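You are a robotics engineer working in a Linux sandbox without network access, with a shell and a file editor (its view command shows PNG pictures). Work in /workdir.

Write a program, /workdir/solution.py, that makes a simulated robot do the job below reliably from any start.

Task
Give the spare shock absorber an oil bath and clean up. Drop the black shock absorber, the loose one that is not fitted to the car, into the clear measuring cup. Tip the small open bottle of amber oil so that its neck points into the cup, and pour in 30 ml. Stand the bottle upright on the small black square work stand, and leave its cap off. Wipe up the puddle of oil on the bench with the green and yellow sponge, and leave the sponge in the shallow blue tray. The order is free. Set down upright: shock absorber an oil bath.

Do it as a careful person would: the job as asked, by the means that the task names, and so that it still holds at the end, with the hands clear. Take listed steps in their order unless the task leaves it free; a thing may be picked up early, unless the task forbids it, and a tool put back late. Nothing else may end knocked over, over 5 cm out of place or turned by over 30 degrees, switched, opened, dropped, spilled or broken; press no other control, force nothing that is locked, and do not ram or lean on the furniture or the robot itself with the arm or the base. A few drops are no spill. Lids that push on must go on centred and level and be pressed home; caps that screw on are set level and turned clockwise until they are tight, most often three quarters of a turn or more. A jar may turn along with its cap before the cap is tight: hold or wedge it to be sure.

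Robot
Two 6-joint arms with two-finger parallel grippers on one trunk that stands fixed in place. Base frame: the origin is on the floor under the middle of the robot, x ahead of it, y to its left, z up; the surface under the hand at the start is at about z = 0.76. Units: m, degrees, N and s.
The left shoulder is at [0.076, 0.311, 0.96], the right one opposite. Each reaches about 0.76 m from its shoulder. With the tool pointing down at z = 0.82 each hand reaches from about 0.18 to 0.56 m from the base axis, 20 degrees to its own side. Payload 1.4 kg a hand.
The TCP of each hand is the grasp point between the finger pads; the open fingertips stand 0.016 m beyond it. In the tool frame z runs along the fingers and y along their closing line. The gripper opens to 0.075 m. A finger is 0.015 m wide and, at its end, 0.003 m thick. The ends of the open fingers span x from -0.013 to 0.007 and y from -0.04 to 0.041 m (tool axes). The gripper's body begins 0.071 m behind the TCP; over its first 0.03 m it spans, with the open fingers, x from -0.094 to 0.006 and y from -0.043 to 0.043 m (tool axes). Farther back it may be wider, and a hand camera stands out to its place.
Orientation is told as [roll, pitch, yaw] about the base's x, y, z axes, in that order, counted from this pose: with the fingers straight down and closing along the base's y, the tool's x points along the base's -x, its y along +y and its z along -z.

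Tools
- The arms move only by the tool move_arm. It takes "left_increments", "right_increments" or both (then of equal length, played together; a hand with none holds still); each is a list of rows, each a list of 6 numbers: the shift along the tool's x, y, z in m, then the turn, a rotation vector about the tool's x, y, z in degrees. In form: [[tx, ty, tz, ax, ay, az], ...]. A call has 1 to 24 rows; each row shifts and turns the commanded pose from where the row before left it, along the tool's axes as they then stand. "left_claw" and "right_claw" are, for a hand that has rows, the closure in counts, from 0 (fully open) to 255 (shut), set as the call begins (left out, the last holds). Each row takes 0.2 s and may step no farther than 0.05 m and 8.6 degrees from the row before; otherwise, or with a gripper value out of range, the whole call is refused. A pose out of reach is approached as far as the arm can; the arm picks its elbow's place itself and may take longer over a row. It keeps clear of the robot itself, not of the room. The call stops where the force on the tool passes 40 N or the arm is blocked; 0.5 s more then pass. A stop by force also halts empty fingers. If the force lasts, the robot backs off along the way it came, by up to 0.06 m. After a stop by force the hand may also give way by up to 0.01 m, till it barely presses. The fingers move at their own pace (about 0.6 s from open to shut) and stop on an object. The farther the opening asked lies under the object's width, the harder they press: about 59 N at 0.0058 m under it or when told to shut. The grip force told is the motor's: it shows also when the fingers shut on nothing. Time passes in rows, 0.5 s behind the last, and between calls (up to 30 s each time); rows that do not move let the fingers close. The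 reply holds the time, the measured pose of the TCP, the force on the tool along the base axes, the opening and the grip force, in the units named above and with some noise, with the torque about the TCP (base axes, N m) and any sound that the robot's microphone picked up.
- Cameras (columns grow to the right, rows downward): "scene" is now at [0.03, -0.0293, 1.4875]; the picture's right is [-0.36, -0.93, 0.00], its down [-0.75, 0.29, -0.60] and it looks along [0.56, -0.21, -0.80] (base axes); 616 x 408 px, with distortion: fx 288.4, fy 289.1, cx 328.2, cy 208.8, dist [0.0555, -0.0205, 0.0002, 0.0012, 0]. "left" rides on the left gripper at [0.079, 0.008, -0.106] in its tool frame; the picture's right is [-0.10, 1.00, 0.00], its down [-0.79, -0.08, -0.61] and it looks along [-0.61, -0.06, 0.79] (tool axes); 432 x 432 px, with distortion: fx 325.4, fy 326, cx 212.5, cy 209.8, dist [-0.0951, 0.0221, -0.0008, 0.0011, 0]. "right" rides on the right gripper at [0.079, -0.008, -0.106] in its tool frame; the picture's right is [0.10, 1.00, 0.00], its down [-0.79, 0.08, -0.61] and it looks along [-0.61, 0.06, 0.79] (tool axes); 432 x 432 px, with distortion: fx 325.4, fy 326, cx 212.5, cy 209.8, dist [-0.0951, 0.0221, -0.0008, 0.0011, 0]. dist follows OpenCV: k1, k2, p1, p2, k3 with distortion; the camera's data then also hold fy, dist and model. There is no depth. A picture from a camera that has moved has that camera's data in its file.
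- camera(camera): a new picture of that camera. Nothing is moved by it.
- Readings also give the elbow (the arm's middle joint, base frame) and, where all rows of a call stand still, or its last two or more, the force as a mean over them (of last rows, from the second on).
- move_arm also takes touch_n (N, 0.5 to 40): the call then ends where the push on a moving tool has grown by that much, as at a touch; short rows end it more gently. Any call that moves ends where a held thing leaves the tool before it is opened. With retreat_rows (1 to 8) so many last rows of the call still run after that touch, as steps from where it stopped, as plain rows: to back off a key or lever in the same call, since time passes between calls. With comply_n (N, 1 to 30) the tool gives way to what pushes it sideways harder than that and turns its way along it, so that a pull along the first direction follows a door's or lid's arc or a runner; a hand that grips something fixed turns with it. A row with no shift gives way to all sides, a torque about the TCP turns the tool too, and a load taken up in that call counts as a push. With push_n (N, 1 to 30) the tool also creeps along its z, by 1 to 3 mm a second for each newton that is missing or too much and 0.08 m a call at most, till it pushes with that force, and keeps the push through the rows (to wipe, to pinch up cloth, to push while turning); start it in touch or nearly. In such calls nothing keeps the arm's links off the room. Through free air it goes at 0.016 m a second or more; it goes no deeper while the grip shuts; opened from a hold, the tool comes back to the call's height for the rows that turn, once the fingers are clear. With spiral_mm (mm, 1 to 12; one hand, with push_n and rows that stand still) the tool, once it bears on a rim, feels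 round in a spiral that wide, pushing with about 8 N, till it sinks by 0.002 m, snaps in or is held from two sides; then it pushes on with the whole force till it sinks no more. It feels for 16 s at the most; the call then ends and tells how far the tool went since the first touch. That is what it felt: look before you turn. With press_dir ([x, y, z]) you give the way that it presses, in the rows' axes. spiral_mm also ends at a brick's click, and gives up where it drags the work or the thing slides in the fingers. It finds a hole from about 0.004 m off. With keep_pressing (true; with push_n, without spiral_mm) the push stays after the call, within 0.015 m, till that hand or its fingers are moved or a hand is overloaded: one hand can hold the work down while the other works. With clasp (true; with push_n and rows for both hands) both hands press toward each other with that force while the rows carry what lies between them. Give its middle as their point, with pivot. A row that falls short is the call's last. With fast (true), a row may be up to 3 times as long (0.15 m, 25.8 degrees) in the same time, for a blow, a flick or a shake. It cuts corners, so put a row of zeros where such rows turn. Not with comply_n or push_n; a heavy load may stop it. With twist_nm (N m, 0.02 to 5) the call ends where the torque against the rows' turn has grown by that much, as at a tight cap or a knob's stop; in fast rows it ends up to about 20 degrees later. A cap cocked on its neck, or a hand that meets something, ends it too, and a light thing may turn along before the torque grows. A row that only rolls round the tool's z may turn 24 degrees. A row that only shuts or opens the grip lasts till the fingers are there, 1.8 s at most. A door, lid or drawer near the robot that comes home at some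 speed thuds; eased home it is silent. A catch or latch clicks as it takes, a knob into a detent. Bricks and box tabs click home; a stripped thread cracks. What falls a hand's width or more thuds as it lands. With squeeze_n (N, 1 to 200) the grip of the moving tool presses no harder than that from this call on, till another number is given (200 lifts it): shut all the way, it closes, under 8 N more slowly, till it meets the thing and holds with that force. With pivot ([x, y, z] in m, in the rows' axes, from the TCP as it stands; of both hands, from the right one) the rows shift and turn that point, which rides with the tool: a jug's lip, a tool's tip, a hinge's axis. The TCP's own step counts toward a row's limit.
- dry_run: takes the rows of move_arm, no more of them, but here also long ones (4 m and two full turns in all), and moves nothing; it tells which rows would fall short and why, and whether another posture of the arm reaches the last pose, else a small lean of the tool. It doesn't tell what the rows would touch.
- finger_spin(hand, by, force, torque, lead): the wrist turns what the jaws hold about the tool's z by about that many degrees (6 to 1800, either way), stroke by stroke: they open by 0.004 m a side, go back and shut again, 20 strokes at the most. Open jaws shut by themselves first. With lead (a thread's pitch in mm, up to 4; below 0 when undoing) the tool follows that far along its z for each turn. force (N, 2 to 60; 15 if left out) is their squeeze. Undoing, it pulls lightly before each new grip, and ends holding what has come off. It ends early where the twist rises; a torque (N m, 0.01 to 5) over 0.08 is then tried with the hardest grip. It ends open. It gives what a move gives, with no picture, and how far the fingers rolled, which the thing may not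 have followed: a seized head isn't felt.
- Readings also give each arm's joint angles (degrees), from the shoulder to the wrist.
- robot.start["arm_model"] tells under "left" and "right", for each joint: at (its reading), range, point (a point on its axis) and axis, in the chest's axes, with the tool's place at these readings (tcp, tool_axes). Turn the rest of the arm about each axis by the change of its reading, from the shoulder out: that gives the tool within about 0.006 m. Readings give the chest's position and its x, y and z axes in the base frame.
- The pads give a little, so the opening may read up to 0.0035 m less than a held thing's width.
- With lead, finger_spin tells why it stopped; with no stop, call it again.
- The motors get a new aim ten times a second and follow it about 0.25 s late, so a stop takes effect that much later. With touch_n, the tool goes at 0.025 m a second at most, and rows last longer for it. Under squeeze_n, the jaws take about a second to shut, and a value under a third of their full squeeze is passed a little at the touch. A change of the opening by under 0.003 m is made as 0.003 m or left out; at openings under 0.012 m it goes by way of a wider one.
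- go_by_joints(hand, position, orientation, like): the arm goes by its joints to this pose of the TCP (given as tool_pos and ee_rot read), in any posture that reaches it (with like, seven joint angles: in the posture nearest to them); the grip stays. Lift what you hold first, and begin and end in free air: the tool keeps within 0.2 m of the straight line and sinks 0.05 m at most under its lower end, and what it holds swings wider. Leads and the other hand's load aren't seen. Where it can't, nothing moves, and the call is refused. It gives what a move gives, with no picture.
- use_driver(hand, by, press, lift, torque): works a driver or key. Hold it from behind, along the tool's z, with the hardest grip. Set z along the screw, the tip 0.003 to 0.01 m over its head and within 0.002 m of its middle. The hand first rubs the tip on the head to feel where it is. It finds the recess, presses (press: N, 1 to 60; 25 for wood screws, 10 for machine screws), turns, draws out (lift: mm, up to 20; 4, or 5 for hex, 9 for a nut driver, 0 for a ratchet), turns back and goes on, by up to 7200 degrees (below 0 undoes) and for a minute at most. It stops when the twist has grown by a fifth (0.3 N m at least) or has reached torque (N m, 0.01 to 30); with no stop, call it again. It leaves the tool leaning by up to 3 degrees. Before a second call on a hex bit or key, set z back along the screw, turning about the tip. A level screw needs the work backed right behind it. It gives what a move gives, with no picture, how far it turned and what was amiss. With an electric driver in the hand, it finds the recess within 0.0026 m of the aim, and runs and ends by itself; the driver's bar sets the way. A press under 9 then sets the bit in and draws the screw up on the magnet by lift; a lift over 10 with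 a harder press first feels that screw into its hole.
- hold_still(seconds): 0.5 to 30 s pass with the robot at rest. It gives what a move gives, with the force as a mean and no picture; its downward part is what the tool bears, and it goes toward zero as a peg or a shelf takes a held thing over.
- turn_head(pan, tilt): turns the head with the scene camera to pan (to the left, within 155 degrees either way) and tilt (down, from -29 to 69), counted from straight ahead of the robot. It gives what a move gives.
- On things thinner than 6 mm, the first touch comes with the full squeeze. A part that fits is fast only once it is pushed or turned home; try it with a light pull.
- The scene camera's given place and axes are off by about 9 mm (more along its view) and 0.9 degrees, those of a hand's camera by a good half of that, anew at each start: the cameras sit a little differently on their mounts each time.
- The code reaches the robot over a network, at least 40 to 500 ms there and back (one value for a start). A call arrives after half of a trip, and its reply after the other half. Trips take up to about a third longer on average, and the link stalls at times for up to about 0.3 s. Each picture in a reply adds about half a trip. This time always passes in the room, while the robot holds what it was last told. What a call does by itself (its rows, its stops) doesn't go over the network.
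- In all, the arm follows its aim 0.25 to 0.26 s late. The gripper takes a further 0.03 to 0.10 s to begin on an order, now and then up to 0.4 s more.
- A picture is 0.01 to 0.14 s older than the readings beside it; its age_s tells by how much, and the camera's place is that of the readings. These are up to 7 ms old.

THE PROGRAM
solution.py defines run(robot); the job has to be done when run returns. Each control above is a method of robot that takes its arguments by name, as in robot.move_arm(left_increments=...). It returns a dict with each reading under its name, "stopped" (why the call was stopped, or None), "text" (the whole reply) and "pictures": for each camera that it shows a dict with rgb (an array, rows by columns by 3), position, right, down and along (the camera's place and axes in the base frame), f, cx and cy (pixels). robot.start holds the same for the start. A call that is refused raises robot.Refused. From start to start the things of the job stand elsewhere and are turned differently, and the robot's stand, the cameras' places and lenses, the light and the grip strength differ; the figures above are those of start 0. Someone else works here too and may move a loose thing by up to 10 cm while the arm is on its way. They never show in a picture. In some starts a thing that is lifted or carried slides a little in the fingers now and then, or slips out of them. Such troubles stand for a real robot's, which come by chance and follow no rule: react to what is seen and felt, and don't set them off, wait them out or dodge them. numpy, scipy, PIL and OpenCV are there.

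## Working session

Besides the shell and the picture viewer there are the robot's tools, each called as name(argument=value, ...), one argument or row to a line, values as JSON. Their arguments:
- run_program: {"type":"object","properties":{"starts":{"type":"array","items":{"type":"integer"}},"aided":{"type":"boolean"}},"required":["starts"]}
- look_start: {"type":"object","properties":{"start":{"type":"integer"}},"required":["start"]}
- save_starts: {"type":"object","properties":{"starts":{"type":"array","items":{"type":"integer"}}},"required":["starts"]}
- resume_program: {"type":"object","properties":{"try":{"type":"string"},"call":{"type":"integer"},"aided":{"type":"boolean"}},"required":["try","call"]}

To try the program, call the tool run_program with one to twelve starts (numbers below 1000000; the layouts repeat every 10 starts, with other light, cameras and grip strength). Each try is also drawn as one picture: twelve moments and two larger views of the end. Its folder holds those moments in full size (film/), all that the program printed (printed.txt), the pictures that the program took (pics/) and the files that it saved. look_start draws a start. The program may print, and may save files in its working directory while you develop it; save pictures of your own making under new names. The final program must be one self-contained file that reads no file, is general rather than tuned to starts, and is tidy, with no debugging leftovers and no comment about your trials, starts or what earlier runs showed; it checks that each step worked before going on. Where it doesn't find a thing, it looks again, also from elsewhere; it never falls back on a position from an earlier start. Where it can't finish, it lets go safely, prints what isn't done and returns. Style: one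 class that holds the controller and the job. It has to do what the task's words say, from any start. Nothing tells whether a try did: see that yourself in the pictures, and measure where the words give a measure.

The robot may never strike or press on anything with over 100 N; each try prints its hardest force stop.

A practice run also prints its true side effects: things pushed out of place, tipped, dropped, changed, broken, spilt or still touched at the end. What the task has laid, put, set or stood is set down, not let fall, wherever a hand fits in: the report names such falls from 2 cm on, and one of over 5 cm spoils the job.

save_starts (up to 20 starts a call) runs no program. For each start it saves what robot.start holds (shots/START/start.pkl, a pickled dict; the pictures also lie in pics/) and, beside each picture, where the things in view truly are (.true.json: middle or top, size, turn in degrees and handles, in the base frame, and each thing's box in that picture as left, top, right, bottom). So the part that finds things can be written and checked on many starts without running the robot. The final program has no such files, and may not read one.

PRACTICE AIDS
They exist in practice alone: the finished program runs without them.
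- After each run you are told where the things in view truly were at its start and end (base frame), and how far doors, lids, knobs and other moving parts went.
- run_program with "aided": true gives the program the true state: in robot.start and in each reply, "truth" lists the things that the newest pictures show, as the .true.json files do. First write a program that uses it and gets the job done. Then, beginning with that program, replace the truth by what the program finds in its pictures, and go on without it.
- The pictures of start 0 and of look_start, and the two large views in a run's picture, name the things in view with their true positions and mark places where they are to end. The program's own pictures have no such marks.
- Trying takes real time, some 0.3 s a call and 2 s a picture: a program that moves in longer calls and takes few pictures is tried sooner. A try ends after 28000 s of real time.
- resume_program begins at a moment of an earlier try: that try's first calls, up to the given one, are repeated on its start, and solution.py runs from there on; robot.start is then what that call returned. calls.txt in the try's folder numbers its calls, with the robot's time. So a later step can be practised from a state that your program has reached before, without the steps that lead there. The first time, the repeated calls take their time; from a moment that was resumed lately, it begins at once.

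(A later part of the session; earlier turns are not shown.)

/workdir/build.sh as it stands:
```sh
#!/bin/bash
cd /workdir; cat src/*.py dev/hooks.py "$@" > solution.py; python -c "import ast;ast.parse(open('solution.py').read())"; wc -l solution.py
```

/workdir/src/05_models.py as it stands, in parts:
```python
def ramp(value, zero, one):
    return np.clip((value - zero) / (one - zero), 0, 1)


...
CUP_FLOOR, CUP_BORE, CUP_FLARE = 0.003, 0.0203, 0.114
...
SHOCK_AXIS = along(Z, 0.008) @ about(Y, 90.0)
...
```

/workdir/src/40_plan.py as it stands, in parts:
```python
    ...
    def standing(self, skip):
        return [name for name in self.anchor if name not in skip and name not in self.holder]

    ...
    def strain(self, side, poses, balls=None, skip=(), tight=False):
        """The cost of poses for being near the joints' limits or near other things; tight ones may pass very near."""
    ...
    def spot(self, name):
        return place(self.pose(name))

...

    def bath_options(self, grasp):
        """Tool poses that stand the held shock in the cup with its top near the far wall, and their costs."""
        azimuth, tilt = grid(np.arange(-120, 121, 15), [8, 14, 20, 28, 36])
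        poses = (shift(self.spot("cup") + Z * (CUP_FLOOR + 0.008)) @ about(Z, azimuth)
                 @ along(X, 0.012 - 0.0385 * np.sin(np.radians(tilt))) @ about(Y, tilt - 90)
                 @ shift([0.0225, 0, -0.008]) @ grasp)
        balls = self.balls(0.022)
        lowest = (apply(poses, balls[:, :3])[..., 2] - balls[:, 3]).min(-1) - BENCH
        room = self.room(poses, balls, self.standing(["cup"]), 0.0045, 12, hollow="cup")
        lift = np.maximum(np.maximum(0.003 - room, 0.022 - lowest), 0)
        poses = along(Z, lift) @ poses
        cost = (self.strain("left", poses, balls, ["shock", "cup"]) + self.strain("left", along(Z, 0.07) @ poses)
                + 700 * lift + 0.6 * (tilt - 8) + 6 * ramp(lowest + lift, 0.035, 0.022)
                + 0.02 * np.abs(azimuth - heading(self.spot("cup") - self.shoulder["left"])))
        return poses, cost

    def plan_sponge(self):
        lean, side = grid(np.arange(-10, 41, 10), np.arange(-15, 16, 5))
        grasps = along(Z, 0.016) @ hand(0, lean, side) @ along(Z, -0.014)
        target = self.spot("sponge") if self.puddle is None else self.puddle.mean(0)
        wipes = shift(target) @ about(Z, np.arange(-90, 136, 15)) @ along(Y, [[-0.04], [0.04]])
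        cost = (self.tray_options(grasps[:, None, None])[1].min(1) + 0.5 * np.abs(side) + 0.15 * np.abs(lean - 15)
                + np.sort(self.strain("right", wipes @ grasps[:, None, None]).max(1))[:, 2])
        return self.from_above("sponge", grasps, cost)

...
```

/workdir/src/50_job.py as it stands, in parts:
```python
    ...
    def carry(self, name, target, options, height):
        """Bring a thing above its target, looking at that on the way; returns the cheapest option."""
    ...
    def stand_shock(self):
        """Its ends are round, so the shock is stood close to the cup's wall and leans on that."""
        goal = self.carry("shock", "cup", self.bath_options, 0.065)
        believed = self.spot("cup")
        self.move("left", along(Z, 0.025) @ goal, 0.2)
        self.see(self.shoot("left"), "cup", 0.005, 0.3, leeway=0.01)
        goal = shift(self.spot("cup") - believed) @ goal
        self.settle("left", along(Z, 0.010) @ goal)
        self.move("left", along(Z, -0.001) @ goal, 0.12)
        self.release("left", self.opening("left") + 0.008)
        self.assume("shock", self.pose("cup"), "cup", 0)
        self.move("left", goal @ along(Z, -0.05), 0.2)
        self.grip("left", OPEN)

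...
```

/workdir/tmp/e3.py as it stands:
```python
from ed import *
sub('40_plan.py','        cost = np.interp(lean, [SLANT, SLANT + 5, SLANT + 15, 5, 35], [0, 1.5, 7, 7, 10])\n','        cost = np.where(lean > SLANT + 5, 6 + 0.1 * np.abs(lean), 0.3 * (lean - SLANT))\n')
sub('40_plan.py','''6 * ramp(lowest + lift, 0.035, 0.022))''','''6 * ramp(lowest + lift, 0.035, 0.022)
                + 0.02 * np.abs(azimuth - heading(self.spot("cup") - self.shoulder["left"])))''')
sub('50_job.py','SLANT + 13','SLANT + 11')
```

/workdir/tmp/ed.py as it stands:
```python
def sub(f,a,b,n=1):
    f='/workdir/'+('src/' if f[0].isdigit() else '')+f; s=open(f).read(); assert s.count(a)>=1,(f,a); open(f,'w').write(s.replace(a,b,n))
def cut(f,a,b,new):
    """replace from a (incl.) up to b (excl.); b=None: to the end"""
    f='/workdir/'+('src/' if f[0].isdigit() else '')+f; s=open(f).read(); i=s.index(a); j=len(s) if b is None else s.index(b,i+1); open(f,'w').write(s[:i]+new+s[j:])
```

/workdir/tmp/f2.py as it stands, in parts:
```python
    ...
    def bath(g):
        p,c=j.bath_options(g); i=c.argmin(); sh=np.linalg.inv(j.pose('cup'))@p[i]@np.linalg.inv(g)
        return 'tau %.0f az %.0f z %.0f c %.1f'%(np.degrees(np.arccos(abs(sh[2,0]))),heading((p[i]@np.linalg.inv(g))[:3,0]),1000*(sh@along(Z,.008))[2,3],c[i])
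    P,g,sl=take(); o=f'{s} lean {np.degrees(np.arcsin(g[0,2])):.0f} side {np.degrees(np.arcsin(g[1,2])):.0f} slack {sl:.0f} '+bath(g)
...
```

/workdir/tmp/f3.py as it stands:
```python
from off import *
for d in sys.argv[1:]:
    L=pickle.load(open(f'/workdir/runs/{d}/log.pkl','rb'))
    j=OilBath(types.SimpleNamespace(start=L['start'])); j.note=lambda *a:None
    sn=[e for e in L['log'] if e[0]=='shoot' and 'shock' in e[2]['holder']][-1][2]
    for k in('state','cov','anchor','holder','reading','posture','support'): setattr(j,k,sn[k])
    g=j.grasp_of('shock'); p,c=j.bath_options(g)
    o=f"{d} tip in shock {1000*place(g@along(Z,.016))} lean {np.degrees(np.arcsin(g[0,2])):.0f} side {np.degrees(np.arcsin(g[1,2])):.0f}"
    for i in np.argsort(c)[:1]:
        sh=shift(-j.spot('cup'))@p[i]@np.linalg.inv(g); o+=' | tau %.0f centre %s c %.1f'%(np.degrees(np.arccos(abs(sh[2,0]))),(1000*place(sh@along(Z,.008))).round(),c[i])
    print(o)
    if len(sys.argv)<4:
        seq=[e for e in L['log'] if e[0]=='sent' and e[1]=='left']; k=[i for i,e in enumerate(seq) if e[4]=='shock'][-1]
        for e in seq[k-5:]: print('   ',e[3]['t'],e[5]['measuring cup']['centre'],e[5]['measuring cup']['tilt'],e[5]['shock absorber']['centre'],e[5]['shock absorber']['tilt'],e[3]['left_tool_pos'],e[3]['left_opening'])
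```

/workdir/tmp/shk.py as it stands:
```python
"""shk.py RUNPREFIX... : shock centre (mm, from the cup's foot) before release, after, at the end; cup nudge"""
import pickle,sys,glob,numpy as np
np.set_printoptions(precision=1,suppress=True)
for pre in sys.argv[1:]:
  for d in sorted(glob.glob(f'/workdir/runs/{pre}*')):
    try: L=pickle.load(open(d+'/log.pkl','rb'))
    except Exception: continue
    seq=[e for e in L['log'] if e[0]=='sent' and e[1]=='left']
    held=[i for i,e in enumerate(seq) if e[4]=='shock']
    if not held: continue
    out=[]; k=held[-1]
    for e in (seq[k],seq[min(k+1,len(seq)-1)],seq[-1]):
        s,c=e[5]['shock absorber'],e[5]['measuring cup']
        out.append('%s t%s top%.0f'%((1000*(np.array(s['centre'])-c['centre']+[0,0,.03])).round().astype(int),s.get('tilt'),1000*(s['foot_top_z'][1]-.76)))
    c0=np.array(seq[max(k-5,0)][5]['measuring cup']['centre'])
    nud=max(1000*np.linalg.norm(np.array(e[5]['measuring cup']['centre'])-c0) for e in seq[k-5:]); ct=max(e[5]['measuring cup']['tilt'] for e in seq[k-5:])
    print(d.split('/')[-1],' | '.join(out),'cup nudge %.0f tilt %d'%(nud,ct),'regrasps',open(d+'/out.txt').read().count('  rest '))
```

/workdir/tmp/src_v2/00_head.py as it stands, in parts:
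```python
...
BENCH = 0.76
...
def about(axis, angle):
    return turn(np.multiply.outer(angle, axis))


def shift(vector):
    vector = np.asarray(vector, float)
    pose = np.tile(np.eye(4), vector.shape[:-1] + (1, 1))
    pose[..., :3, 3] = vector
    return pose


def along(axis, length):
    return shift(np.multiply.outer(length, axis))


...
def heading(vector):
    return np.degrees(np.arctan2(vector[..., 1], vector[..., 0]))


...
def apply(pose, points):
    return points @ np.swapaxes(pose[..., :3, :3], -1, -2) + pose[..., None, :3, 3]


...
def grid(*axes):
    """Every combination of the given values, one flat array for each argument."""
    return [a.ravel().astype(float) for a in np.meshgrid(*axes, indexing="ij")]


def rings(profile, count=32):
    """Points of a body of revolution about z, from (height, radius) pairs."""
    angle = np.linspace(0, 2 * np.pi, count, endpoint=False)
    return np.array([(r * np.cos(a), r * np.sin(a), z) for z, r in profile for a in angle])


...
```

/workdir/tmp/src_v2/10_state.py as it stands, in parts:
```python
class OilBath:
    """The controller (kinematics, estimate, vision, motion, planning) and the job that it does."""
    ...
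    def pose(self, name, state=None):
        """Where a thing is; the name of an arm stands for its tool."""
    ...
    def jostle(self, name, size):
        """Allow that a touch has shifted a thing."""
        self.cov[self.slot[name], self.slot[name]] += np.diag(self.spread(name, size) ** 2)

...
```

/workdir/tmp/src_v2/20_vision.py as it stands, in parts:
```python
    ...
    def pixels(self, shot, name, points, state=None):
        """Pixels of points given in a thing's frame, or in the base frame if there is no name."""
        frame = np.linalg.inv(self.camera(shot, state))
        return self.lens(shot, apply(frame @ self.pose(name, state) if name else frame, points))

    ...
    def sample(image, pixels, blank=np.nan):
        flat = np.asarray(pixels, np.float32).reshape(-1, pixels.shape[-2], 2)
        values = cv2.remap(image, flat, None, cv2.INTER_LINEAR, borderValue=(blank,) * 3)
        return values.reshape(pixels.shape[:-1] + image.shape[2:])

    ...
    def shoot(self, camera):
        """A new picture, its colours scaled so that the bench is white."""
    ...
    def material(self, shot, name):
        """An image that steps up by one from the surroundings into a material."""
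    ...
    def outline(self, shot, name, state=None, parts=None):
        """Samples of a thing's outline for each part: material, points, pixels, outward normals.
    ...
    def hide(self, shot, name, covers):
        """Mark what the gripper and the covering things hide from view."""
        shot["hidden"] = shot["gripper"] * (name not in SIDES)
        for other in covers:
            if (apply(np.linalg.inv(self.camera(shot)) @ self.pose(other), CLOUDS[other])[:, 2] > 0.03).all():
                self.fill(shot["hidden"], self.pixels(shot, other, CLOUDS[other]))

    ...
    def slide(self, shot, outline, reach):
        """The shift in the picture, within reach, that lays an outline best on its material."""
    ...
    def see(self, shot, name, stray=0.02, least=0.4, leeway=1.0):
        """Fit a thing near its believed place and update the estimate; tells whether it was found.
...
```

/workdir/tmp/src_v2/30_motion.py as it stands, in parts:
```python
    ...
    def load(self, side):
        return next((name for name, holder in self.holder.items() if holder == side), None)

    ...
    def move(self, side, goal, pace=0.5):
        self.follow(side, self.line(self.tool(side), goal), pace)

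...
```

```bash
cd /workdir
cd tmp; cat > f5.py <<'EOF'
from off import *
import off, cv2
from concurrent.futures import ProcessPoolExecutor
def R(profile,sign=1,n=16): return ("deep",apply(SHOCK_AXIS,rings([(sign*x,r) for x,r in profile],n)),(-1,1))
def model(sign,body):
    return [R([(.0135,.008),(.0230,.008)],sign), R([(.0235,.002),(.025,.0034),(.0267,.0038),(.029,.003),(.0305,.001)],sign,12),
            R([(-.016,body),(.0135,body)],sign), R([(-.0205,.003),(-.018,.0078),(-.0155,.0078)],sign),
            R([(-.0305,.001),(-.0295,.0025),(-.0275,.0032),(-.020,.003)],sign,12)]
def one(d):
    L=pickle.load(open(d+'/log.pkl','rb')); log=L['log']
    ia=[i for i,e in enumerate(log) if e[0]=='assume' and e[1]=='shock' and e[3]=='left']
    if not ia: return None
    shots=[e for e in log[ia[-1]:] if e[0]=='shoot' and 'shock' in e[2]['holder']][:3]
    last=[e for e in log[ia[-1]:] if e[0]=='sent' and e[4]=='shock'][-1]; t=last[5]['shock absorber']
    out=[]; vis=[]
    for mode in ('rigid','old',.0052,.0078):
        j=OilBath(types.SimpleNamespace(start=L['start'])); q=[]; j.note=lambda k,*a:q.append(a[4]) if k=='see' and a[1 if isinstance(a[0],dict) else 0]=='shock' else None
        sn=pickle.loads(pickle.dumps(shots[0][2]))
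        for k in('state','cov','anchor','holder','reading','posture','support','white','misses'): setattr(j,k,sn[k])
        parts=j.parts
        for n,e in enumerate(shots):
            j.reading=e[2]['reading']; j.robot=types.SimpleNamespace(camera=lambda camera,e=e:{'pictures':{camera:{k:v for k,v in L['pics'][e[1]].items() if k!='camera'}}})
            sh=j.shoot('left')
            if n==0 and isinstance(mode,float):
                dark=np.nanmean(j.sample(j.material(sh,'deep'),j.pixels(sh,'shock',np.stack(grid([-.0215,-.0205],[-.0065,-.0055,.0055,.0065],[.008]),-1))))
                P=model(-1 if dark>.6 else 1,mode); j.parts=lambda s,nm,P=P:P if nm=='shock' else parts(s,nm)
            if mode!='rigid': j.jostle('shock',.1); j.see(sh,'shock',stray=.01)
            if mode==.0052:
                im=np.clip(sh['colour']*200,0,255).astype(np.uint8)[...,::-1]; im=cv2.resize(im,None,fx=2,fy=2,interpolation=cv2.INTER_CUBIC)
                j.hide(sh,'shock',[])
                for part in j.outline(sh,'shock')[0]:
                    for p in part[2]: cv2.circle(im,tuple((2*p+.5).round().astype(int)),1,(0,255,0),-1)
                vis.append(im[110:450,340:520])
        j.reading=last[3]; T=j.pose('shock')
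        out.append('%4.0f'%(np.degrees(np.arccos(T[2,2]))-t['tilt'])+' q'+''.join('%d'%min(9,10*x) for x in q).ljust(3))
    return d.split('/')[-1]+' '+' | '.join(out)+' dark %.2f'%dark,np.vstack(vis[:1]+vis[-1:])
if __name__=='__main__':
    ds=[d for pre in sys.argv[1:] for d in sorted(glob.glob(f'/workdir/runs/{pre}*')) if glob.glob(d+'/log.pkl')]
    res=[r for r in ProcessPoolExecutor(4).map(one,ds) if r]
    for r in res: print(r[0])
    cv2.imwrite('a.png',np.hstack([r[1] for r in res[-8:]]))
EOF
grep -n 'note("see"' ../src/20_vision.py; python3 f5.py 024 025 026 029
```

```text
233:        self.note("see", shot, name, state, edges, quality, surprise)
024_start102   -4 q    |   -1 q676 |  -16 q573 |  -12 q674 dark 0.56
024_start111   -1 q    |    4 q545 |   -3 q857 |    0 q858 dark 0.00
024_start112    0 q    |    5 q876 |  -21 q576 |  -22 q666 dark 0.26
024_start113   -0 q    |   -0 q635 |   -4 q846 |   -2 q846 dark 0.66
024_start114   -8 q    |   -4 q777 |   -8 q887 |   -7 q998 dark 0.87
024_start122    1 q    |    6 q775 |    2 q886 |    3 q997 dark 1.00
025_start130    1 q    |    2 q334 |   -4 q668 |    0 q657 dark 0.00
025_start131   -0 q    |    4 q646 |   -4 q645 |    1 q747 dark 0.84
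025_start132   -0 q    |    4 q886 |   -3 q664 |  -22 q665 dark 0.30
025_start133   -1 q    |    0 q674 |   25 q765 |   25 q775 dark 0.47
025_start134   -3 q    |   -0 q774 |   -3 q883 |   -1 q993 dark 0.95
025_start135   -0 q    |    1 q775 |   25 q775 |   25 q886 dark 0.00
025_start136   -0 q    |   -3 q754 |    0 q873 |   -1 q974 dark 0.95
025_start137  -36 q    |   -9 q555 |    1 q876 |   -2 q866 dark 0.00
025_start138   -3 q    |    4 q654 |   22 q756 |   21 q755 dark 0.57
025_start139   -1 q    |    7 q646 |   26 q344 |   -7 q535 dark 0.24
026_start135  -12 q    |   -8 q564 |   28 q774 |   37 q764 dark 0.50
026_start141    1 q    |    4 q655 |   -2 q987 |    1 q987 dark 0.33
026_start143   -1 q    |    3 q544 |   -8 q999 |   -3 q888 dark 0.03
026_start144   -0 q    |   -1 q665 |   -0 q777 |    1 q888 dark 1.00
026_start145   -2 q    |   -2 q433 |  -10 q875 |   -3 q766 dark 0.00
026_start146   -0 q    |    6 q765 |  -22 q555 |  -11 q665 dark 0.51
026_start75  -11 q    |   29 q675 |   -6 q985 |   10 q876 dark 0.67
029_start160    1 q    |   -3 q532 |    1 q733 |    2 q543 dark 0.00
029_start162   -1 q    |    7 q676 |   -4 q876 |   -4 q887 dark 0.61
029_start163   -1 q    |    6 q577 |   24 q765 |   23 q787 dark 0.42
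029_start166   -0 q    |   -2 q555 |    2 q986 |    2 q876 dark 0.00
```

View /workdir/tmp/a.png

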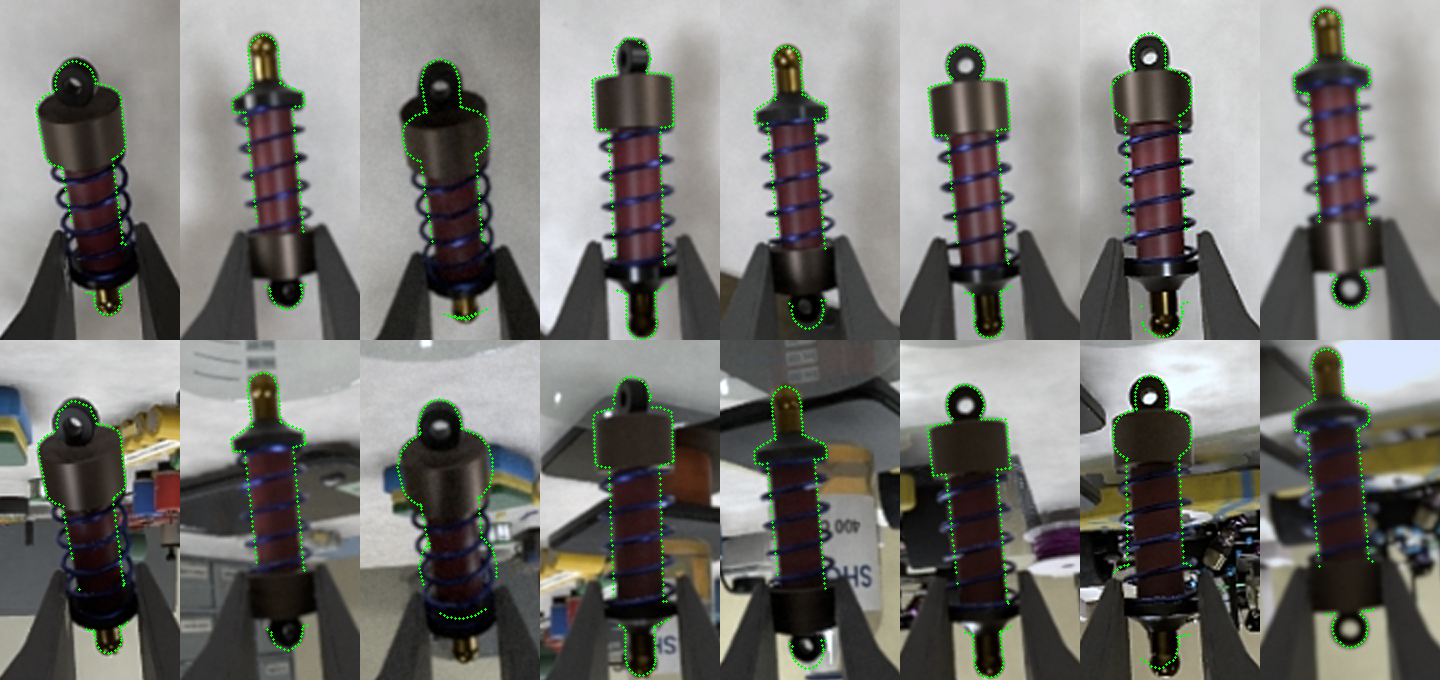

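```bash
cd /workdir/tmp; python3 - <<'EOF'
s=open('f5.py').read()
a=s.index("                dark=np.nanmean"); b=s.index("                P=model")
s=s[:a]+"""                j.hide(sh,'shock',[]); sc=[j.slide(sh,j.outline(sh,'shock',parts=model(g,.007))[0],20)[1] for g in (-1,1)]; dark=sc[0]-sc[1]
"""+s[b:].replace("dark>.6","dark>0")
s=s.replace("('rigid','old',.0052,.0078)","('rigid','old',.0052,.007,.0078)")
open('f5.py','w').write(s)
EOF
python3 f5.py 024 025 026 029
```

```text
024_start102   -4 q    |   -1 q676 |   -1 q886 |    0 q997 |    1 q997 dark 0.14
024_start111   -1 q    |    4 q545 |   -3 q857 |   -2 q858 |    0 q858 dark -0.25
024_start112    0 q    |    5 q876 |    1 q887 |    1 q998 |    2 q998 dark 0.07
024_start113   -0 q    |   -0 q635 |   28 q855 |   26 q847 |   25 q846 dark -0.06
024_start114   -8 q    |   -4 q777 |   -8 q887 |   -9 q998 |   -7 q998 dark 0.06
024_start122    1 q    |    6 q775 |    2 q886 |    2 q997 |    3 q997 dark 0.08
025_start130    1 q    |    2 q334 |   -4 q668 |   -5 q667 |    0 q657 dark -0.10
025_start131   -0 q    |    4 q646 |   -4 q968 |   -3 q968 |    1 q969 dark -0.19
025_start132   -0 q    |    4 q886 |    0 q887 |    1 q998 |    2 q998 dark 0.06
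025_start133   -1 q    |    0 q674 |   -4 q875 |   -5 q885 |   -5 q885 dark 0.01
025_start134   -3 q    |   -0 q774 |   -3 q883 |   -2 q992 |   -1 q993 dark 0.18
025_start135   -0 q    |    1 q775 |   25 q775 |   25 q876 |   25 q886 dark -0.07
025_start136   -0 q    |   -3 q754 |    0 q873 |    0 q973 |   -1 q974 dark 0.09
025_start137  -36 q    |   -9 q555 |    1 q876 |    0 q866 |   -2 q866 dark -0.14
025_start138   -3 q    |    4 q654 |   -7 q856 |   -5 q866 |   -5 q866 dark 0.03
025_start139   -1 q    |    7 q646 |   -2 q646 |   -1 q756 |   -0 q756 dark 0.13
026_start135  -12 q    |   -8 q564 |  -12 q963 |  -13 q865 |  -13 q864 dark 0.02
026_start141    1 q    |    4 q655 |   -2 q987 |   -1 q987 |    1 q987 dark -0.17
026_start143   -1 q    |    3 q544 |   -8 q999 |   -7 q888 |   -3 q888 dark -0.18
026_start144   -0 q    |   -1 q665 |   -0 q777 |    0 q887 |    1 q888 dark 0.11
026_start145   -2 q    |   -2 q433 |  -10 q875 |   -4 q766 |   -3 q766 dark -0.15
026_start146   -0 q    |    6 q765 |   -1 q876 |    1 q976 |    3 q986 dark 0.07
026_start75  -11 q    |   29 q675 |   35 q874 |   36 q775 |   35 q785 dark -0.06
029_start160    1 q    |   -3 q532 |    1 q733 |   -1 q632 |    2 q543 dark -0.10
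029_start162   -1 q    |    7 q676 |   -4 q876 |   -5 q887 |   -4 q887 dark 0.02
029_start163   -1 q    |    6 q577 |   24 q765 |   23 q787 |   23 q787 dark -0.01
029_start166   -0 q    |   -2 q555 |    2 q986 |    2 q886 |    2 q876 dark -0.18
```

```bash
cd /workdir/tmp; cat > e4.py <<'EOF'
from ed import *
cut('40_plan.py','    def bath_options','    def plan_sponge','''    def bath_options(self, grasp):
        """Pairs of tool poses that stand the held shock in the cup, and their costs.

        Its foot goes down through the middle, well clear of the rim; then it is set near the far wall.
        """
        azimuth, tilt, top = grid(np.arange(-120, 121, 15), [8, 14, 20, 28, 36], [0.011, 0.008, 0.005])
        foot = top - 0.0385 * np.sin(np.radians(tilt))
        poses = (shift(self.spot("cup") + Z * (CUP_FLOOR + 0.008)) @ about(Z, azimuth[:, None])
                 @ along(X, np.c_[np.minimum(foot, 0), foot]) @ about(Y, tilt[:, None] - 90)
                 @ shift([0.0225, 0, -0.008]) @ grasp)
        balls = self.balls(0.022)
        lowest = (apply(poses[:, 1], balls[:, :3])[..., 2] - balls[:, 3]).min(-1) - BENCH
        room = self.room(poses[:, 1], balls, self.standing(["cup"]), 0.0045, 12, hollow="cup")
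        lift = np.maximum(np.maximum(0.003 - room, 0.022 - lowest), 0)
        poses = along(Z, lift[:, None] + (0.022, 0)) @ poses
        cost = (self.strain("left", poses, balls, ["shock", "cup"]).sum(1) + 700 * (lift - foot) + 0.2 * tilt
                + 6 * ramp(lowest + lift, 0.035, 0.022)
                + 0.02 * np.abs(azimuth - heading(self.spot("cup") - self.shoulder["left"])))
        return poses, cost

''')
sub('40_plan.py','700 * (lift - foot) + 0.2 * tilt','700 * (lift + 0.011 - top) + 0.6 * tilt')
cut('50_job.py','        goal = self.carry("shock"','        self.see(self.shoot("left"), "cup"','''        entry, goal = self.carry("shock", "cup", self.bath_options, 0.043)
        believed = self.spot("cup")
        self.move("left", entry, 0.2)
''')
EOF
python3 e4.py; sed -i 's/np.linalg.inv(j.pose(.cup.))@p\[i\]@/np.linalg.inv(j.pose("cup"))@p[i][1]@/; s/(p\[i\]@np/(p[i][1]@np/' f2.py; sed -i 's/@p\[i\]@np/@p[i][1]@np/' f3.py; python3 f2.py; python3 f3.py 029_start160 029_start162 029_start163 029_start166; grep -n "0.6 \* tilt" ../src/40_plan.py | awk '{print length($0)}'
```

```text
0 lean -25 side -9 slack 18 tau 8 az -15 z 33 c 7.8
1 lean 10 side -0 slack 25 tau 36 az -15 z 50 c 42.5 -> rest [0.552 0.28 ] yaw -75 from [0.545 0.268] 31 c 1.4 0.1s
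     lean -30 slack 28 tau 8 az -15 z 33 c 4.8
2 lean 15 side -0 slack 48 tau 36 az 0 z 63 c 51.4 -> rest [0.48 0.19] yaw 45 from [0.506 0.197] -7 c 1.1 0.1s
     lean -30 slack 15 tau 8 az 0 z 33 c 4.9
3 lean -30 side 0 slack 4 tau 8 az -15 z 33 c 4.9
4 lean 15 side -0 slack 53 tau 36 az -15 z 63 c 51.4 -> rest [0.462 0.172] yaw 45 from [0.467 0.166] 20 c 0.4 0.2s
     lean -30 slack 20 tau 8 az -15 z 33 c 4.8
5 lean -30 side 0 slack 14 tau 8 az 0 z 33 c 4.8
6 lean 10 side -0 slack 37 tau 36 az -15 z 50 c 42.5 -> rest [0.462 0.082] yaw 45 from [0.466 0.08 ] -9 c 0.6 0.1s
     lean -30 slack 30 tau 8 az -15 z 33 c 4.8
7 lean -30 side 0 slack 35 tau 8 az -15 z 33 c 4.9
8 lean -30 side 0 slack 46 tau 8 az -0 z 33 c 4.9
9 lean 5 side 0 slack 39 tau 36 az -15 z 39 c 33.8 -> rest [0.426 0.1  ] yaw 30 from [0.436 0.103] -36 c 0.9 0.1s
     lean -30 slack 15 tau 8 az -15 z 33 c 4.8
029_start160 tip in shock [14.825 -0.367 12.066] lean -21 side -8 | tau 20 centre [ 5. -1. 32.] c 12.1
029_start162 tip in shock [13.519 -0.178  1.395] lean -34 side -0 | tau 8 centre [ 6. -0. 33.] c 7.0
029_start163 tip in shock [14.499 -0.217  1.473] lean -37 side -1 | tau 8 centre [ 6. -1. 33.] c 7.0
029_start166 tip in shock [17.107 -0.091  5.547] lean -28 side 0 | tau 8 centre [ 8. -2. 33.] c 4.8
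120
```

```bash
cd /workdir; ./build.sh
```

```text
1533 solution.py
```

run_program(
  starts=[171,174,175,177,178,179,137,75],
  aided=true,
)

```text
start 171: the program ran to its end; ended at 270 s after 167 calls; force stops 0; side effects: none; picture: runs/030_start171/film.png
truly, at the start (base frame, m): shock absorber middle [0.545, 0.268, 0.768], turned -149.0 degrees; measuring cup middle [0.442, 0.188, 0.79], turned 85.0 degrees; shock oil bottle middle [0.62, 0.008, 0.814], turned 174.0 degrees; car work stand top [0.67, 0.15, 0.81], turned -180.0 degrees; sponge middle [0.434, -0.069, 0.776]; parts tray middle [0.593, -0.101, 0.77], turned -51.0 degrees; motor wire middle [0.701, -0.362, 0.762], turned -80.0 degrees; motor wire middle [0.736, -0.362, 0.762], turned -90.0 degrees; solder reel middle [0.715, -0.456, 0.772], turned -90.0 degrees; battery pack middle [0.705, -0.12, 0.771], turned -94.0 degrees; electric motor middle [0.805, -0.27, 0.787], turned -90.0 degrees; electric motor middle [0.805, -0.33, 0.787], turned -90.0 degrees; battery pack middle [0.775, -0.11, 0.771], turned -87.0 degrees
truly, at the end (base frame, m): shock absorber middle [0.453, 0.188, 0.794], turned -135.0 degrees; measuring cup middle [0.443, 0.188, 0.79], turned 87.0 degrees; shock oil bottle middle [0.669, 0.145, 0.864], turned -170.0 degrees; car work stand top [0.67, 0.15, 0.81], turned 180.0 degrees; sponge middle [0.59, -0.094, 0.78]; parts tray middle [0.588, -0.095, 0.77], turned -52.0 degrees
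truly, parts that move: front left car wheel turns from 0 (shut) to 360 (open) degrees: -0 at the start, -0 to -0 on the way, -0 at the end; front suspension arm turns from 0 (shut) to 6 (open) degrees: -0 at the start, -0 to -0 on the way, -0 at the end; front suspension arm turns from 0 (shut) to 6 (open) degrees: -0 at the start, -0 to -0 on the way, -0 at the end; front right car wheel turns from 0 (shut) to 360 (open) degrees: -0 at the start, -0 to -0 on the way, -0 at the end; right steering hub turns from -18 (shut) to 18 (open) degrees: -0 at the start, -0 to -0 on the way, -0 at the end; left steering hub turns from -18 (shut) to 18 (open) degrees: -0 at the start, -0 to -0 on the way, -0 at the end; charger mode dial turns from 0 (shut) to 120 (open) degrees: 0 at the start, 0 to 0 on the way, 0 at the end; front suspension arm turns from 0 (shut) to 6 (open) degrees: -0 at the start, -0 to -0 on the way, -0 at the end
The cup was last measured at 33.3 ml of oil.

start 174: the program ran to its end; ended at 301 s after 163 calls; force stops 0; side effects: none; picture: runs/030_start174/film.png
truly, at the start (base frame, m): shock absorber middle [0.467, 0.166, 0.768], turned 20.0 degrees; measuring cup middle [0.585, 0.138, 0.79], turned -154.0 degrees; shock oil bottle middle [0.64, -0.057, 0.814], turned -15.0 degrees; car work stand top [0.72, 0.05, 0.81], turned 180.0 degrees; sponge middle [0.466, -0.14, 0.776]; parts tray middle [0.621, -0.187, 0.77], turned 110.0 degrees
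truly, at the end (base frame, m): shock absorber middle [0.597, 0.132, 0.794], turned -163.0 degrees; measuring cup middle [0.585, 0.137, 0.79], turned -155.0 degrees; shock oil bottle middle [0.705, 0.057, 0.864], turned -6.0 degrees; car work stand top [0.72, 0.05, 0.81], turned 180.0 degrees; sponge middle [0.625, -0.196, 0.78]; parts tray middle [0.623, -0.197, 0.77], turned 112.0 degrees
truly, parts that move: front left car wheel turns from 0 (shut) to 360 (open) degrees: -0 at the start, -0 to -0 on the way, -0 at the end; front suspension arm turns from 0 (shut) to 6 (open) degrees: -0 at the start, -0 to -0 on the way, -0 at the end; front suspension arm turns from 0 (shut) to 6 (open) degrees: -0 at the start, -0 to -0 on the way, -0 at the end; front right car wheel turns from 0 (shut) to 360 (open) degrees: -0 at the start, -0 to -0 on the way, -0 at the end; right steering hub turns from -18 (shut) to 18 (open) degrees: -0 at the start, -0 to -0 on the way, -0 at the end; left steering hub turns from -18 (shut) to 18 (open) degrees: -0 at the start, -0 to -0 on the way, -0 at the end; charger mode dial turns from 0 (shut) to 120 (open) degrees: 0 at the start, 0 to 0 on the way, 0 at the end; motor shaft turns from 0 (shut) to 360 (open) degrees: 0 at the start, 0 to 0 on the way, 0 at the end
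The cup was last measured at 29.2 ml of oil.

start 175: the program ran to its end; ended at 240 s after 140 calls; force stops 0; side effects: none; picture: runs/030_start175/film.png
truly, at the start (base frame, m): shock absorber middle [0.473, 0.273, 0.768], turned -126.0 degrees; measuring cup middle [0.614, 0.314, 0.79], turned 127.0 degrees; shock oil bottle middle [0.655, 0.027, 0.814], turned -92.0 degrees; car work stand top [0.72, 0.15, 0.81], turned 180.0 degrees; sponge middle [0.547, -0.027, 0.776]; parts tray middle [0.632, -0.148, 0.77], turned 164.0 degrees; solder reel middle [0.765, -0.456, 0.772], turned -90.0 degrees; battery pack middle [0.755, -0.12, 0.771], turned -94.0 degrees
truly, at the end (base frame, m): shock absorber middle [0.624, 0.314, 0.793], turned 18.0 degrees; measuring cup middle [0.614, 0.314, 0.79], turned 127.0 degrees; shock oil bottle middle [0.718, 0.149, 0.864], turned -80.0 degrees; car work stand top [0.72, 0.15, 0.81], turned -180.0 degrees; sponge middle [0.629, -0.139, 0.78]; parts tray middle [0.628, -0.141, 0.77], turned 163.0 degrees
truly, parts that move: front left car wheel turns from 0 (shut) to 360 (open) degrees: -0 at the start, -0 to -0 on the way, -0 at the end; front suspension arm turns from 0 (shut) to 6 (open) degrees: -0 at the start, -0 to -0 on the way, -0 at the end; front suspension arm turns from 0 (shut) to 6 (open) degrees: -0 at the start, -0 to -0 on the way, -0 at the end; front right car wheel turns from 0 (shut) to 360 (open) degrees: -0 at the start, -0 to -0 on the way, -0 at the end; right steering hub turns from -18 (shut) to 18 (open) degrees: -0 at the start, -0 to -0 on the way, -0 at the end; left steering hub turns from -18 (shut) to 18 (open) degrees: -0 at the start, -0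 to -0 on the way, -0 at the end; charger mode dial turns from 0 (shut) to 120 (open) degrees: 0 at the start, 0 to 0 on the way, 0 at the end; front suspension arm turns from 0 (shut) to 6 (open) degrees: -0 at the start, -0 to -0 on the way, -0 at the end
The cup was last measured at 30.3 ml of oil.

start 177: the program ran to its end; ended at 247 s after 151 calls; force stops 0; side effects: none; picture: runs/030_start177/film.png
truly, at the start (base frame, m): shock absorber middle [0.379, 0.201, 0.768], turned 53.0 degrees; measuring cup middle [0.49, 0.159, 0.79], turned -122.0 degrees; shock oil bottle middle [0.508, -0.114, 0.814], turned -109.0 degrees; car work stand top [0.62, 0.1, 0.81], turned 180.0 degrees; sponge middle [0.389, -0.087, 0.776]; parts tray middle [0.458, -0.22, 0.77], turned -108.0 degrees; car work stand middle [0.62, 0.1, 0.785], turned -90.0 degrees
truly, at the end (base frame, m): shock absorber middle [0.513, 0.154, 0.795], turned -141.0 degrees; measuring cup middle [0.5, 0.158, 0.79], turned -124.0 degrees; shock oil bottle middle [0.618, 0.097, 0.864], turned -63.0 degrees; car work stand top [0.62, 0.1, 0.81], turned 180.0 degrees; sponge middle [0.457, -0.226, 0.78]; parts tray middle [0.456, -0.226, 0.77], turned -109.0 degrees
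truly, parts that move: front left car wheel turns from 0 (shut) to 360 (open) degrees: -0 at the start, -0 to -0 on the way, -0 at the end; left steering hub turns from -18 (shut) to 18 (open) degrees: -0 at the start, -0 to -0 on the way, -0 at the end; front suspension arm turns from 0 (shut) to 6 (open) degrees: -0 at the start, -0 to -0 on the way, -0 at the end; front suspension arm turns from 0 (shut) to 6 (open) degrees: -0 at the start, -0 to -0 on the way, -0 at the end; right steering hub turns from -18 (shut) to 18 (open) degrees: -0 at the start, -0 to -0 on the way, -0 at the end; front right car wheel turns from 0 (shut) to 360 (open) degrees: -0 at the start, -0 to -0 on the way, -0 at the end; kitchen scale tare button slides from 0 (shut) to 2 (open) mm: -0 at the start, -0 to -0 on the way, -0 at the end; charger mode dial turns from 0 (shut) to 120 (open) degrees: 0 at the start, 0 to 0 on the way, 0 at the end
The cup was last measured at 29.3 ml of oil.

start 178: the program ran to its end; ended at 265 s after 137 calls; force stops 0; side effects: none; picture: runs/030_start178/film.png
truly, at the start (base frame, m): shock absorber middle [0.387, 0.299, 0.768], turned -100.0 degrees; measuring cup middle [0.494, 0.248, 0.79], turned -74.0 degrees; shock oil bottle middle [0.565, 0.025, 0.814], turned -147.0 degrees; car work stand top [0.62, 0.15, 0.81], turned 180.0 degrees; sponge middle [0.436, -0.04, 0.776]; parts tray middle [0.52, -0.2, 0.77], turned -157.0 degrees; motor wire middle [0.651, -0.362, 0.762], turned -80.0 degrees; motor wire middle [0.686, -0.362, 0.762], turned -90.0 degrees; solder reel middle [0.665, -0.456, 0.772], turned -90.0 degrees; battery pack middle [0.655, -0.12, 0.771], turned -94.0 degrees; motor shaft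 middle [0.755, -0.27, 0.794], turned to 0.0 degrees (shut 0.0, open 360.0); electric motor middle [0.755, -0.33, 0.787], turned -90.0 degrees; electric motor middle [0.755, -0.27, 0.787], turned -90.0 degrees; battery pack middle [0.725, -0.11, 0.771], turned -87.0 degrees; car work stand middle [0.62, 0.15, 0.785], turned -90.0 degrees; soldering iron middle [0.75, -0.488, 0.794], turned -90.0 degrees
truly, at the end (base frame, m): shock absorber middle [0.505, 0.254, 0.794], turned 38.0 degrees; measuring cup middle [0.495, 0.248, 0.79], turned -74.0 degrees; shock oil bottle middle [0.617, 0.151, 0.864], turned -121.0 degrees; car work stand top [0.62, 0.15, 0.81], turned 180.0 degrees; sponge middle [0.513, -0.203, 0.78]; parts tray middle [0.513, -0.202, 0.77], turned -158.0 degrees
truly, parts that move: motor shaft turns from 0 (shut) to 360 (open) degrees: 0 at the start, 0 to 0 on the way, 0 at the end; front left car wheel turns from 0 (shut) to 360 (open) degrees: -0 at the start, -0 to -0 on the way, -0 at the end; left steering hub turns from -18 (shut) to 18 (open) degrees: -0 at the start, -0 to -0 on the way, -0 at the end; front suspension arm turns from 0 (shut) to 6 (open) degrees: -0 at the start, -0 to -0 on the way, -0 at the end; front suspension arm turns from 0 (shut) to 6 (open) degrees: -0 at the start, -0 to -0 on the way, -0 at the end; right steering hub turns from -18 (shut) to 18 (open) degrees: -0 at the start, -0 to -0 on the way, -0 at the end; front right car wheel turns from 0 (shut) to 360 (open) degrees: -0 at the start, -0 to -0 on the way, -0 at the end; kitchen scale tare button slides from 0 (shut) to 2 (open) mm: -0 at the start, -0 to -0 on the way, -0 at the end
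The cup was last measured at 29.2 ml of oil.

start 179: the program ran to its end; ended at 296 s after 163 calls; force stops 0; side effects: none; picture: runs/030_start179/film.png
truly, at the start (base frame, m): shock absorber middle [0.436, 0.103, 0.768], turned -36.0 degrees; measuring cup middle [0.537, 0.173, 0.79], turned 72.0 degrees; shock oil bottle middle [0.635, -0.054, 0.814], turned -162.0 degrees; car work stand top [0.67, 0.05, 0.81], turned 180.0 degrees; sponge middle [0.426, -0.165, 0.776]; parts tray middle [0.592, -0.305, 0.77], turned 67.0 degrees
truly, at the end (base frame, m): shock absorber middle [0.55, 0.167, 0.794], turned -164.0 degrees; measuring cup middle [0.539, 0.172, 0.79], turned 72.0 degrees; shock oil bottle middle [0.668, 0.053, 0.864], turned 176.0 degrees; car work stand top [0.67, 0.05, 0.81], turned -180.0 degrees; sponge middle [0.593, -0.313, 0.78]; parts tray middle [0.591, -0.313, 0.77], turned 69.0 degrees
truly, parts that move: front left car wheel turns from 0 (shut) to 360 (open) degrees: -0 at the start, -0 to -0 on the way, -0 at the end; front suspension arm turns from 0 (shut) to 6 (open) degrees: -0 at the start, -0 to -0 on the way, -0 at the end; front suspension arm turns from 0 (shut) to 6 (open) degrees: -0 at the start, -0 to -0 on the way, -0 at the end; right steering hub turns from -18 (shut) to 18 (open) degrees: -0 at the start, -0 to -0 on the way, -0 at the end; front right car wheel turns from 0 (shut) to 360 (open) degrees: -0 at the start, -0 to -0 on the way, -0 at the end; left steering hub turns from -18 (shut) to 18 (open) degrees: -0 at the start, -0 to -0 on the way, -0 at the end; charger mode dial turns from 0 (shut) to 120 (open) degrees: 0 at the start, 0 to 0 on the way, 0 at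 the end; front suspension arm turns from 0 (shut) to 6 (open) degrees: -0 at the start, -0 to -0 on the way, -0 at the end
The cup was last measured at 30.1 ml of oil.

start 137: the program ran to its end; ended at 253 s after 151 calls; force stops 0; side effects: none; picture: runs/030_start137/film.png
truly, at the start (base frame, m): shock absorber middle [0.379, 0.201, 0.768], turned 53.0 degrees; measuring cup middle [0.49, 0.159, 0.79], turned -122.0 degrees; shock oil bottle middle [0.508, -0.114, 0.814], turned -109.0 degrees; car work stand top [0.62, 0.1, 0.81], turned 180.0 degrees; sponge middle [0.389, -0.087, 0.776]; parts tray middle [0.458, -0.22, 0.77], turned -108.0 degrees; battery pack middle [0.655, -0.17, 0.771], turned -94.0 degrees; solder reel middle [0.665, -0.506, 0.772], turned -90.0 degrees; electric motor middle [0.755, -0.32, 0.787], turned -90.0 degrees; battery pack middle [0.725, -0.16, 0.771], turned -87.0 degrees; electric motor middle [0.755, -0.38, 0.787], turned -90.0 degrees; oil bottle cap middle [0.66, -0.02, 0.768], turned -90.0 degrees; car work stand middle [0.62, 0.1, 0.785], turned -90.0 degrees; charger mode dial middle [0.831, -0.235, 0.81], turned to 0.0 degrees (shut 0.0, open 120.0)
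truly, at the end (base frame, m): shock absorber middle [0.499, 0.154, 0.794], turned -168.0 degrees; measuring cup middle [0.49, 0.158, 0.79], turned -124.0 degrees; shock oil bottle middle [0.618, 0.096, 0.864], turned -54.0 degrees; car work stand top [0.62, 0.1, 0.81], turned 180.0 degrees; sponge middle [0.458, -0.229, 0.78]; parts tray middle [0.457, -0.228, 0.77], turned -108.0 degrees
truly, parts that move: charger mode dial turns from 0 (shut) to 120 (open) degrees: 0 at the start, 0 to 0 on the way, 0 at the end; front left car wheel turns from 0 (shut) to 360 (open) degrees: -0 at the start, -0 to -0 on the way, -0 at the end; left steering hub turns from -18 (shut) to 18 (open) degrees: -0 at the start, -0 to -0 on the way, -0 at the end; front suspension arm turns from 0 (shut) to 6 (open) degrees: -0 at the start, -0 to -0 on the way, -0 at the end; front suspension arm turns from 0 (shut) to 6 (open) degrees: -0 at the start, -0 to -0 on the way, -0 at the end; right steering hub turns from -18 (shut) to 18 (open) degrees: -0 at the start, -0 to -0 on the way, -0 at the end; front right car wheel turns from 0 (shut) to 360 (open) degrees: -0 at the start, -0 to -0 on the way, -0 at the end; kitchen scale tare button slides from 0 (shut) to 2 (open) mm: -0 at the start, -0 to -0 on the way, -0 at the end
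The cup was last measured at 29.8 ml of oil.

start 75: the program ran to its end; ended at 258 s after 142 calls; force stops 0; side effects: none; picture: runs/030_start75/film.png
truly, at the start (base frame, m): shock absorber middle [0.473, 0.273, 0.768], turned -126.0 degrees; measuring cup middle [0.614, 0.314, 0.79], turned 127.0 degrees; shock oil bottle middle [0.655, 0.027, 0.814], turned -92.0 degrees; car work stand top [0.72, 0.15, 0.81], turned 180.0 degrees; sponge middle [0.547, -0.027, 0.776]; parts tray middle [0.632, -0.148, 0.77], turned 164.0 degrees; motor wire middle [0.751, -0.362, 0.762], turned -80.0 degrees; solder reel middle [0.765, -0.456, 0.772], turned -90.0 degrees; motor wire middle [0.786, -0.362, 0.762], turned -90.0 degrees; battery pack middle [0.755, -0.12, 0.771], turned -94.0 degrees
truly, at the end (base frame, m): shock absorber middle [0.627, 0.312, 0.794], turned 30.0 degrees; measuring cup middle [0.616, 0.313, 0.79], turned 127.0 degrees; shock oil bottle middle [0.718, 0.148, 0.864], turned -83.0 degrees; car work stand top [0.72, 0.15, 0.81], turned 180.0 degrees; sponge middle [0.629, -0.141, 0.781]; parts tray middle [0.628, -0.143, 0.77], turned 163.0 degrees
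truly, parts that move: front left car wheel turns from 0 (shut) to 360 (open) degrees: -0 at the start, -0 to -0 on the way, -0 at the end; front suspension arm turns from 0 (shut) to 6 (open) degrees: -0 at the start, -0 to -0 on the way, -0 at the end; front suspension arm turns from 0 (shut) to 6 (open) degrees: -0 at the start, -0 to -0 on the way, -0 at the end; front right car wheel turns from 0 (shut) to 360 (open) degrees: -0 at the start, -0 to -0 on the way, -0 at the end; right steering hub turns from -18 (shut) to 18 (open) degrees: -0 at the start, -0 to -0 on the way, -0 at the end; kitchen scale tare button slides from 0 (shut) to 2 (open) mm: -0 at the start, -0 to -0 on the way, -0 at the end; left steering hub turns from -18 (shut) to 18 (open) degrees: -0 at the start, -0 to -0 on the way, -0 at the end; charger mode dial turns from 0 (shut) to 120 (open) degrees: 0 at the start, 0 to 0 on the way, 0 at the end
The cup was last measured at 30.3 ml of oil.
```

```bash
cd /workdir; ls; wc -l src/*; cat build.sh final.sh; python3 tmp/shk.py 030 | head -80
```

```text
build.sh
dev
final.sh
pics
runs
shots
solution.py
src
start0
tmp
  100 src/00_head.py
  107 src/05_models.py
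  164 src/10_state.py
  284 src/20_vision.py
  130 src/30_motion.py
  271 src/40_plan.py
   74 src/45_dose.py
  331 src/50_job.py
    2 src/98_note.py
 1463 total
#!/bin/bash
cd /workdir; cat src/*.py dev/hooks.py "$@" > solution.py; python -c "import ast;ast.parse(open('solution.py').read())"; wc -l solution.py
#!/bin/bash
# tidy build without dev notes
cd /workdir; cat $(ls src/*.py | grep -v 98_note) | grep -v "self.note(" > solution.py
printf '\n\ndef run(robot):\n    OilBath(robot).run()\n' >> solution.py
python -c "import ast;ast.parse(open('solution.py').read())"; wc -l solution.py
030_start137 [ 4 -3 35] t84 top67 | [10 -4 34] t73 top66 | [ 9 -4 34] t73 top66 cup nudge 4 tilt 0 regrasps 0
030_start171 [ 7 -5 34] t81 top67 | [11 -3 34] t74 top67 | [10  0 34] t73 top67 cup nudge 1 tilt 0 regrasps 1
030_start174 [10 -4 35] t84 top67 | [13 -4 34] t79 top67 | [12 -5 34] t79 top67 cup nudge 1 tilt 0 regrasps 1
030_start175 [ 8  0 41] t71 top72 | [10  0 33] t66 top64 | [10  0 33] t66 top64 cup nudge 0 tilt 0 regrasps 0
030_start177 [14 -4 44] t84 top76 | [13 -4 35] t84 top67 | [13 -4 35] t84 top67 cup nudge 10 tilt 0 regrasps 0
030_start178 [11  0 50] t73 top82 | [10  6 34] t75 top67 | [10  6 34] t75 top67 cup nudge 1 tilt 0 regrasps 0
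030_start179 [ 8 -4 35] t84 top67 | [11 -5 34] t78 top67 | [11 -5 34] t78 top67 cup nudge 2 tilt 0 regrasps 1
030_start75 [10 -1 40] t74 top73 | [11 -1 34] t72 top66 | [11 -1 34] t72 top66 cup nudge 2 tilt 0 regrasps 0
```

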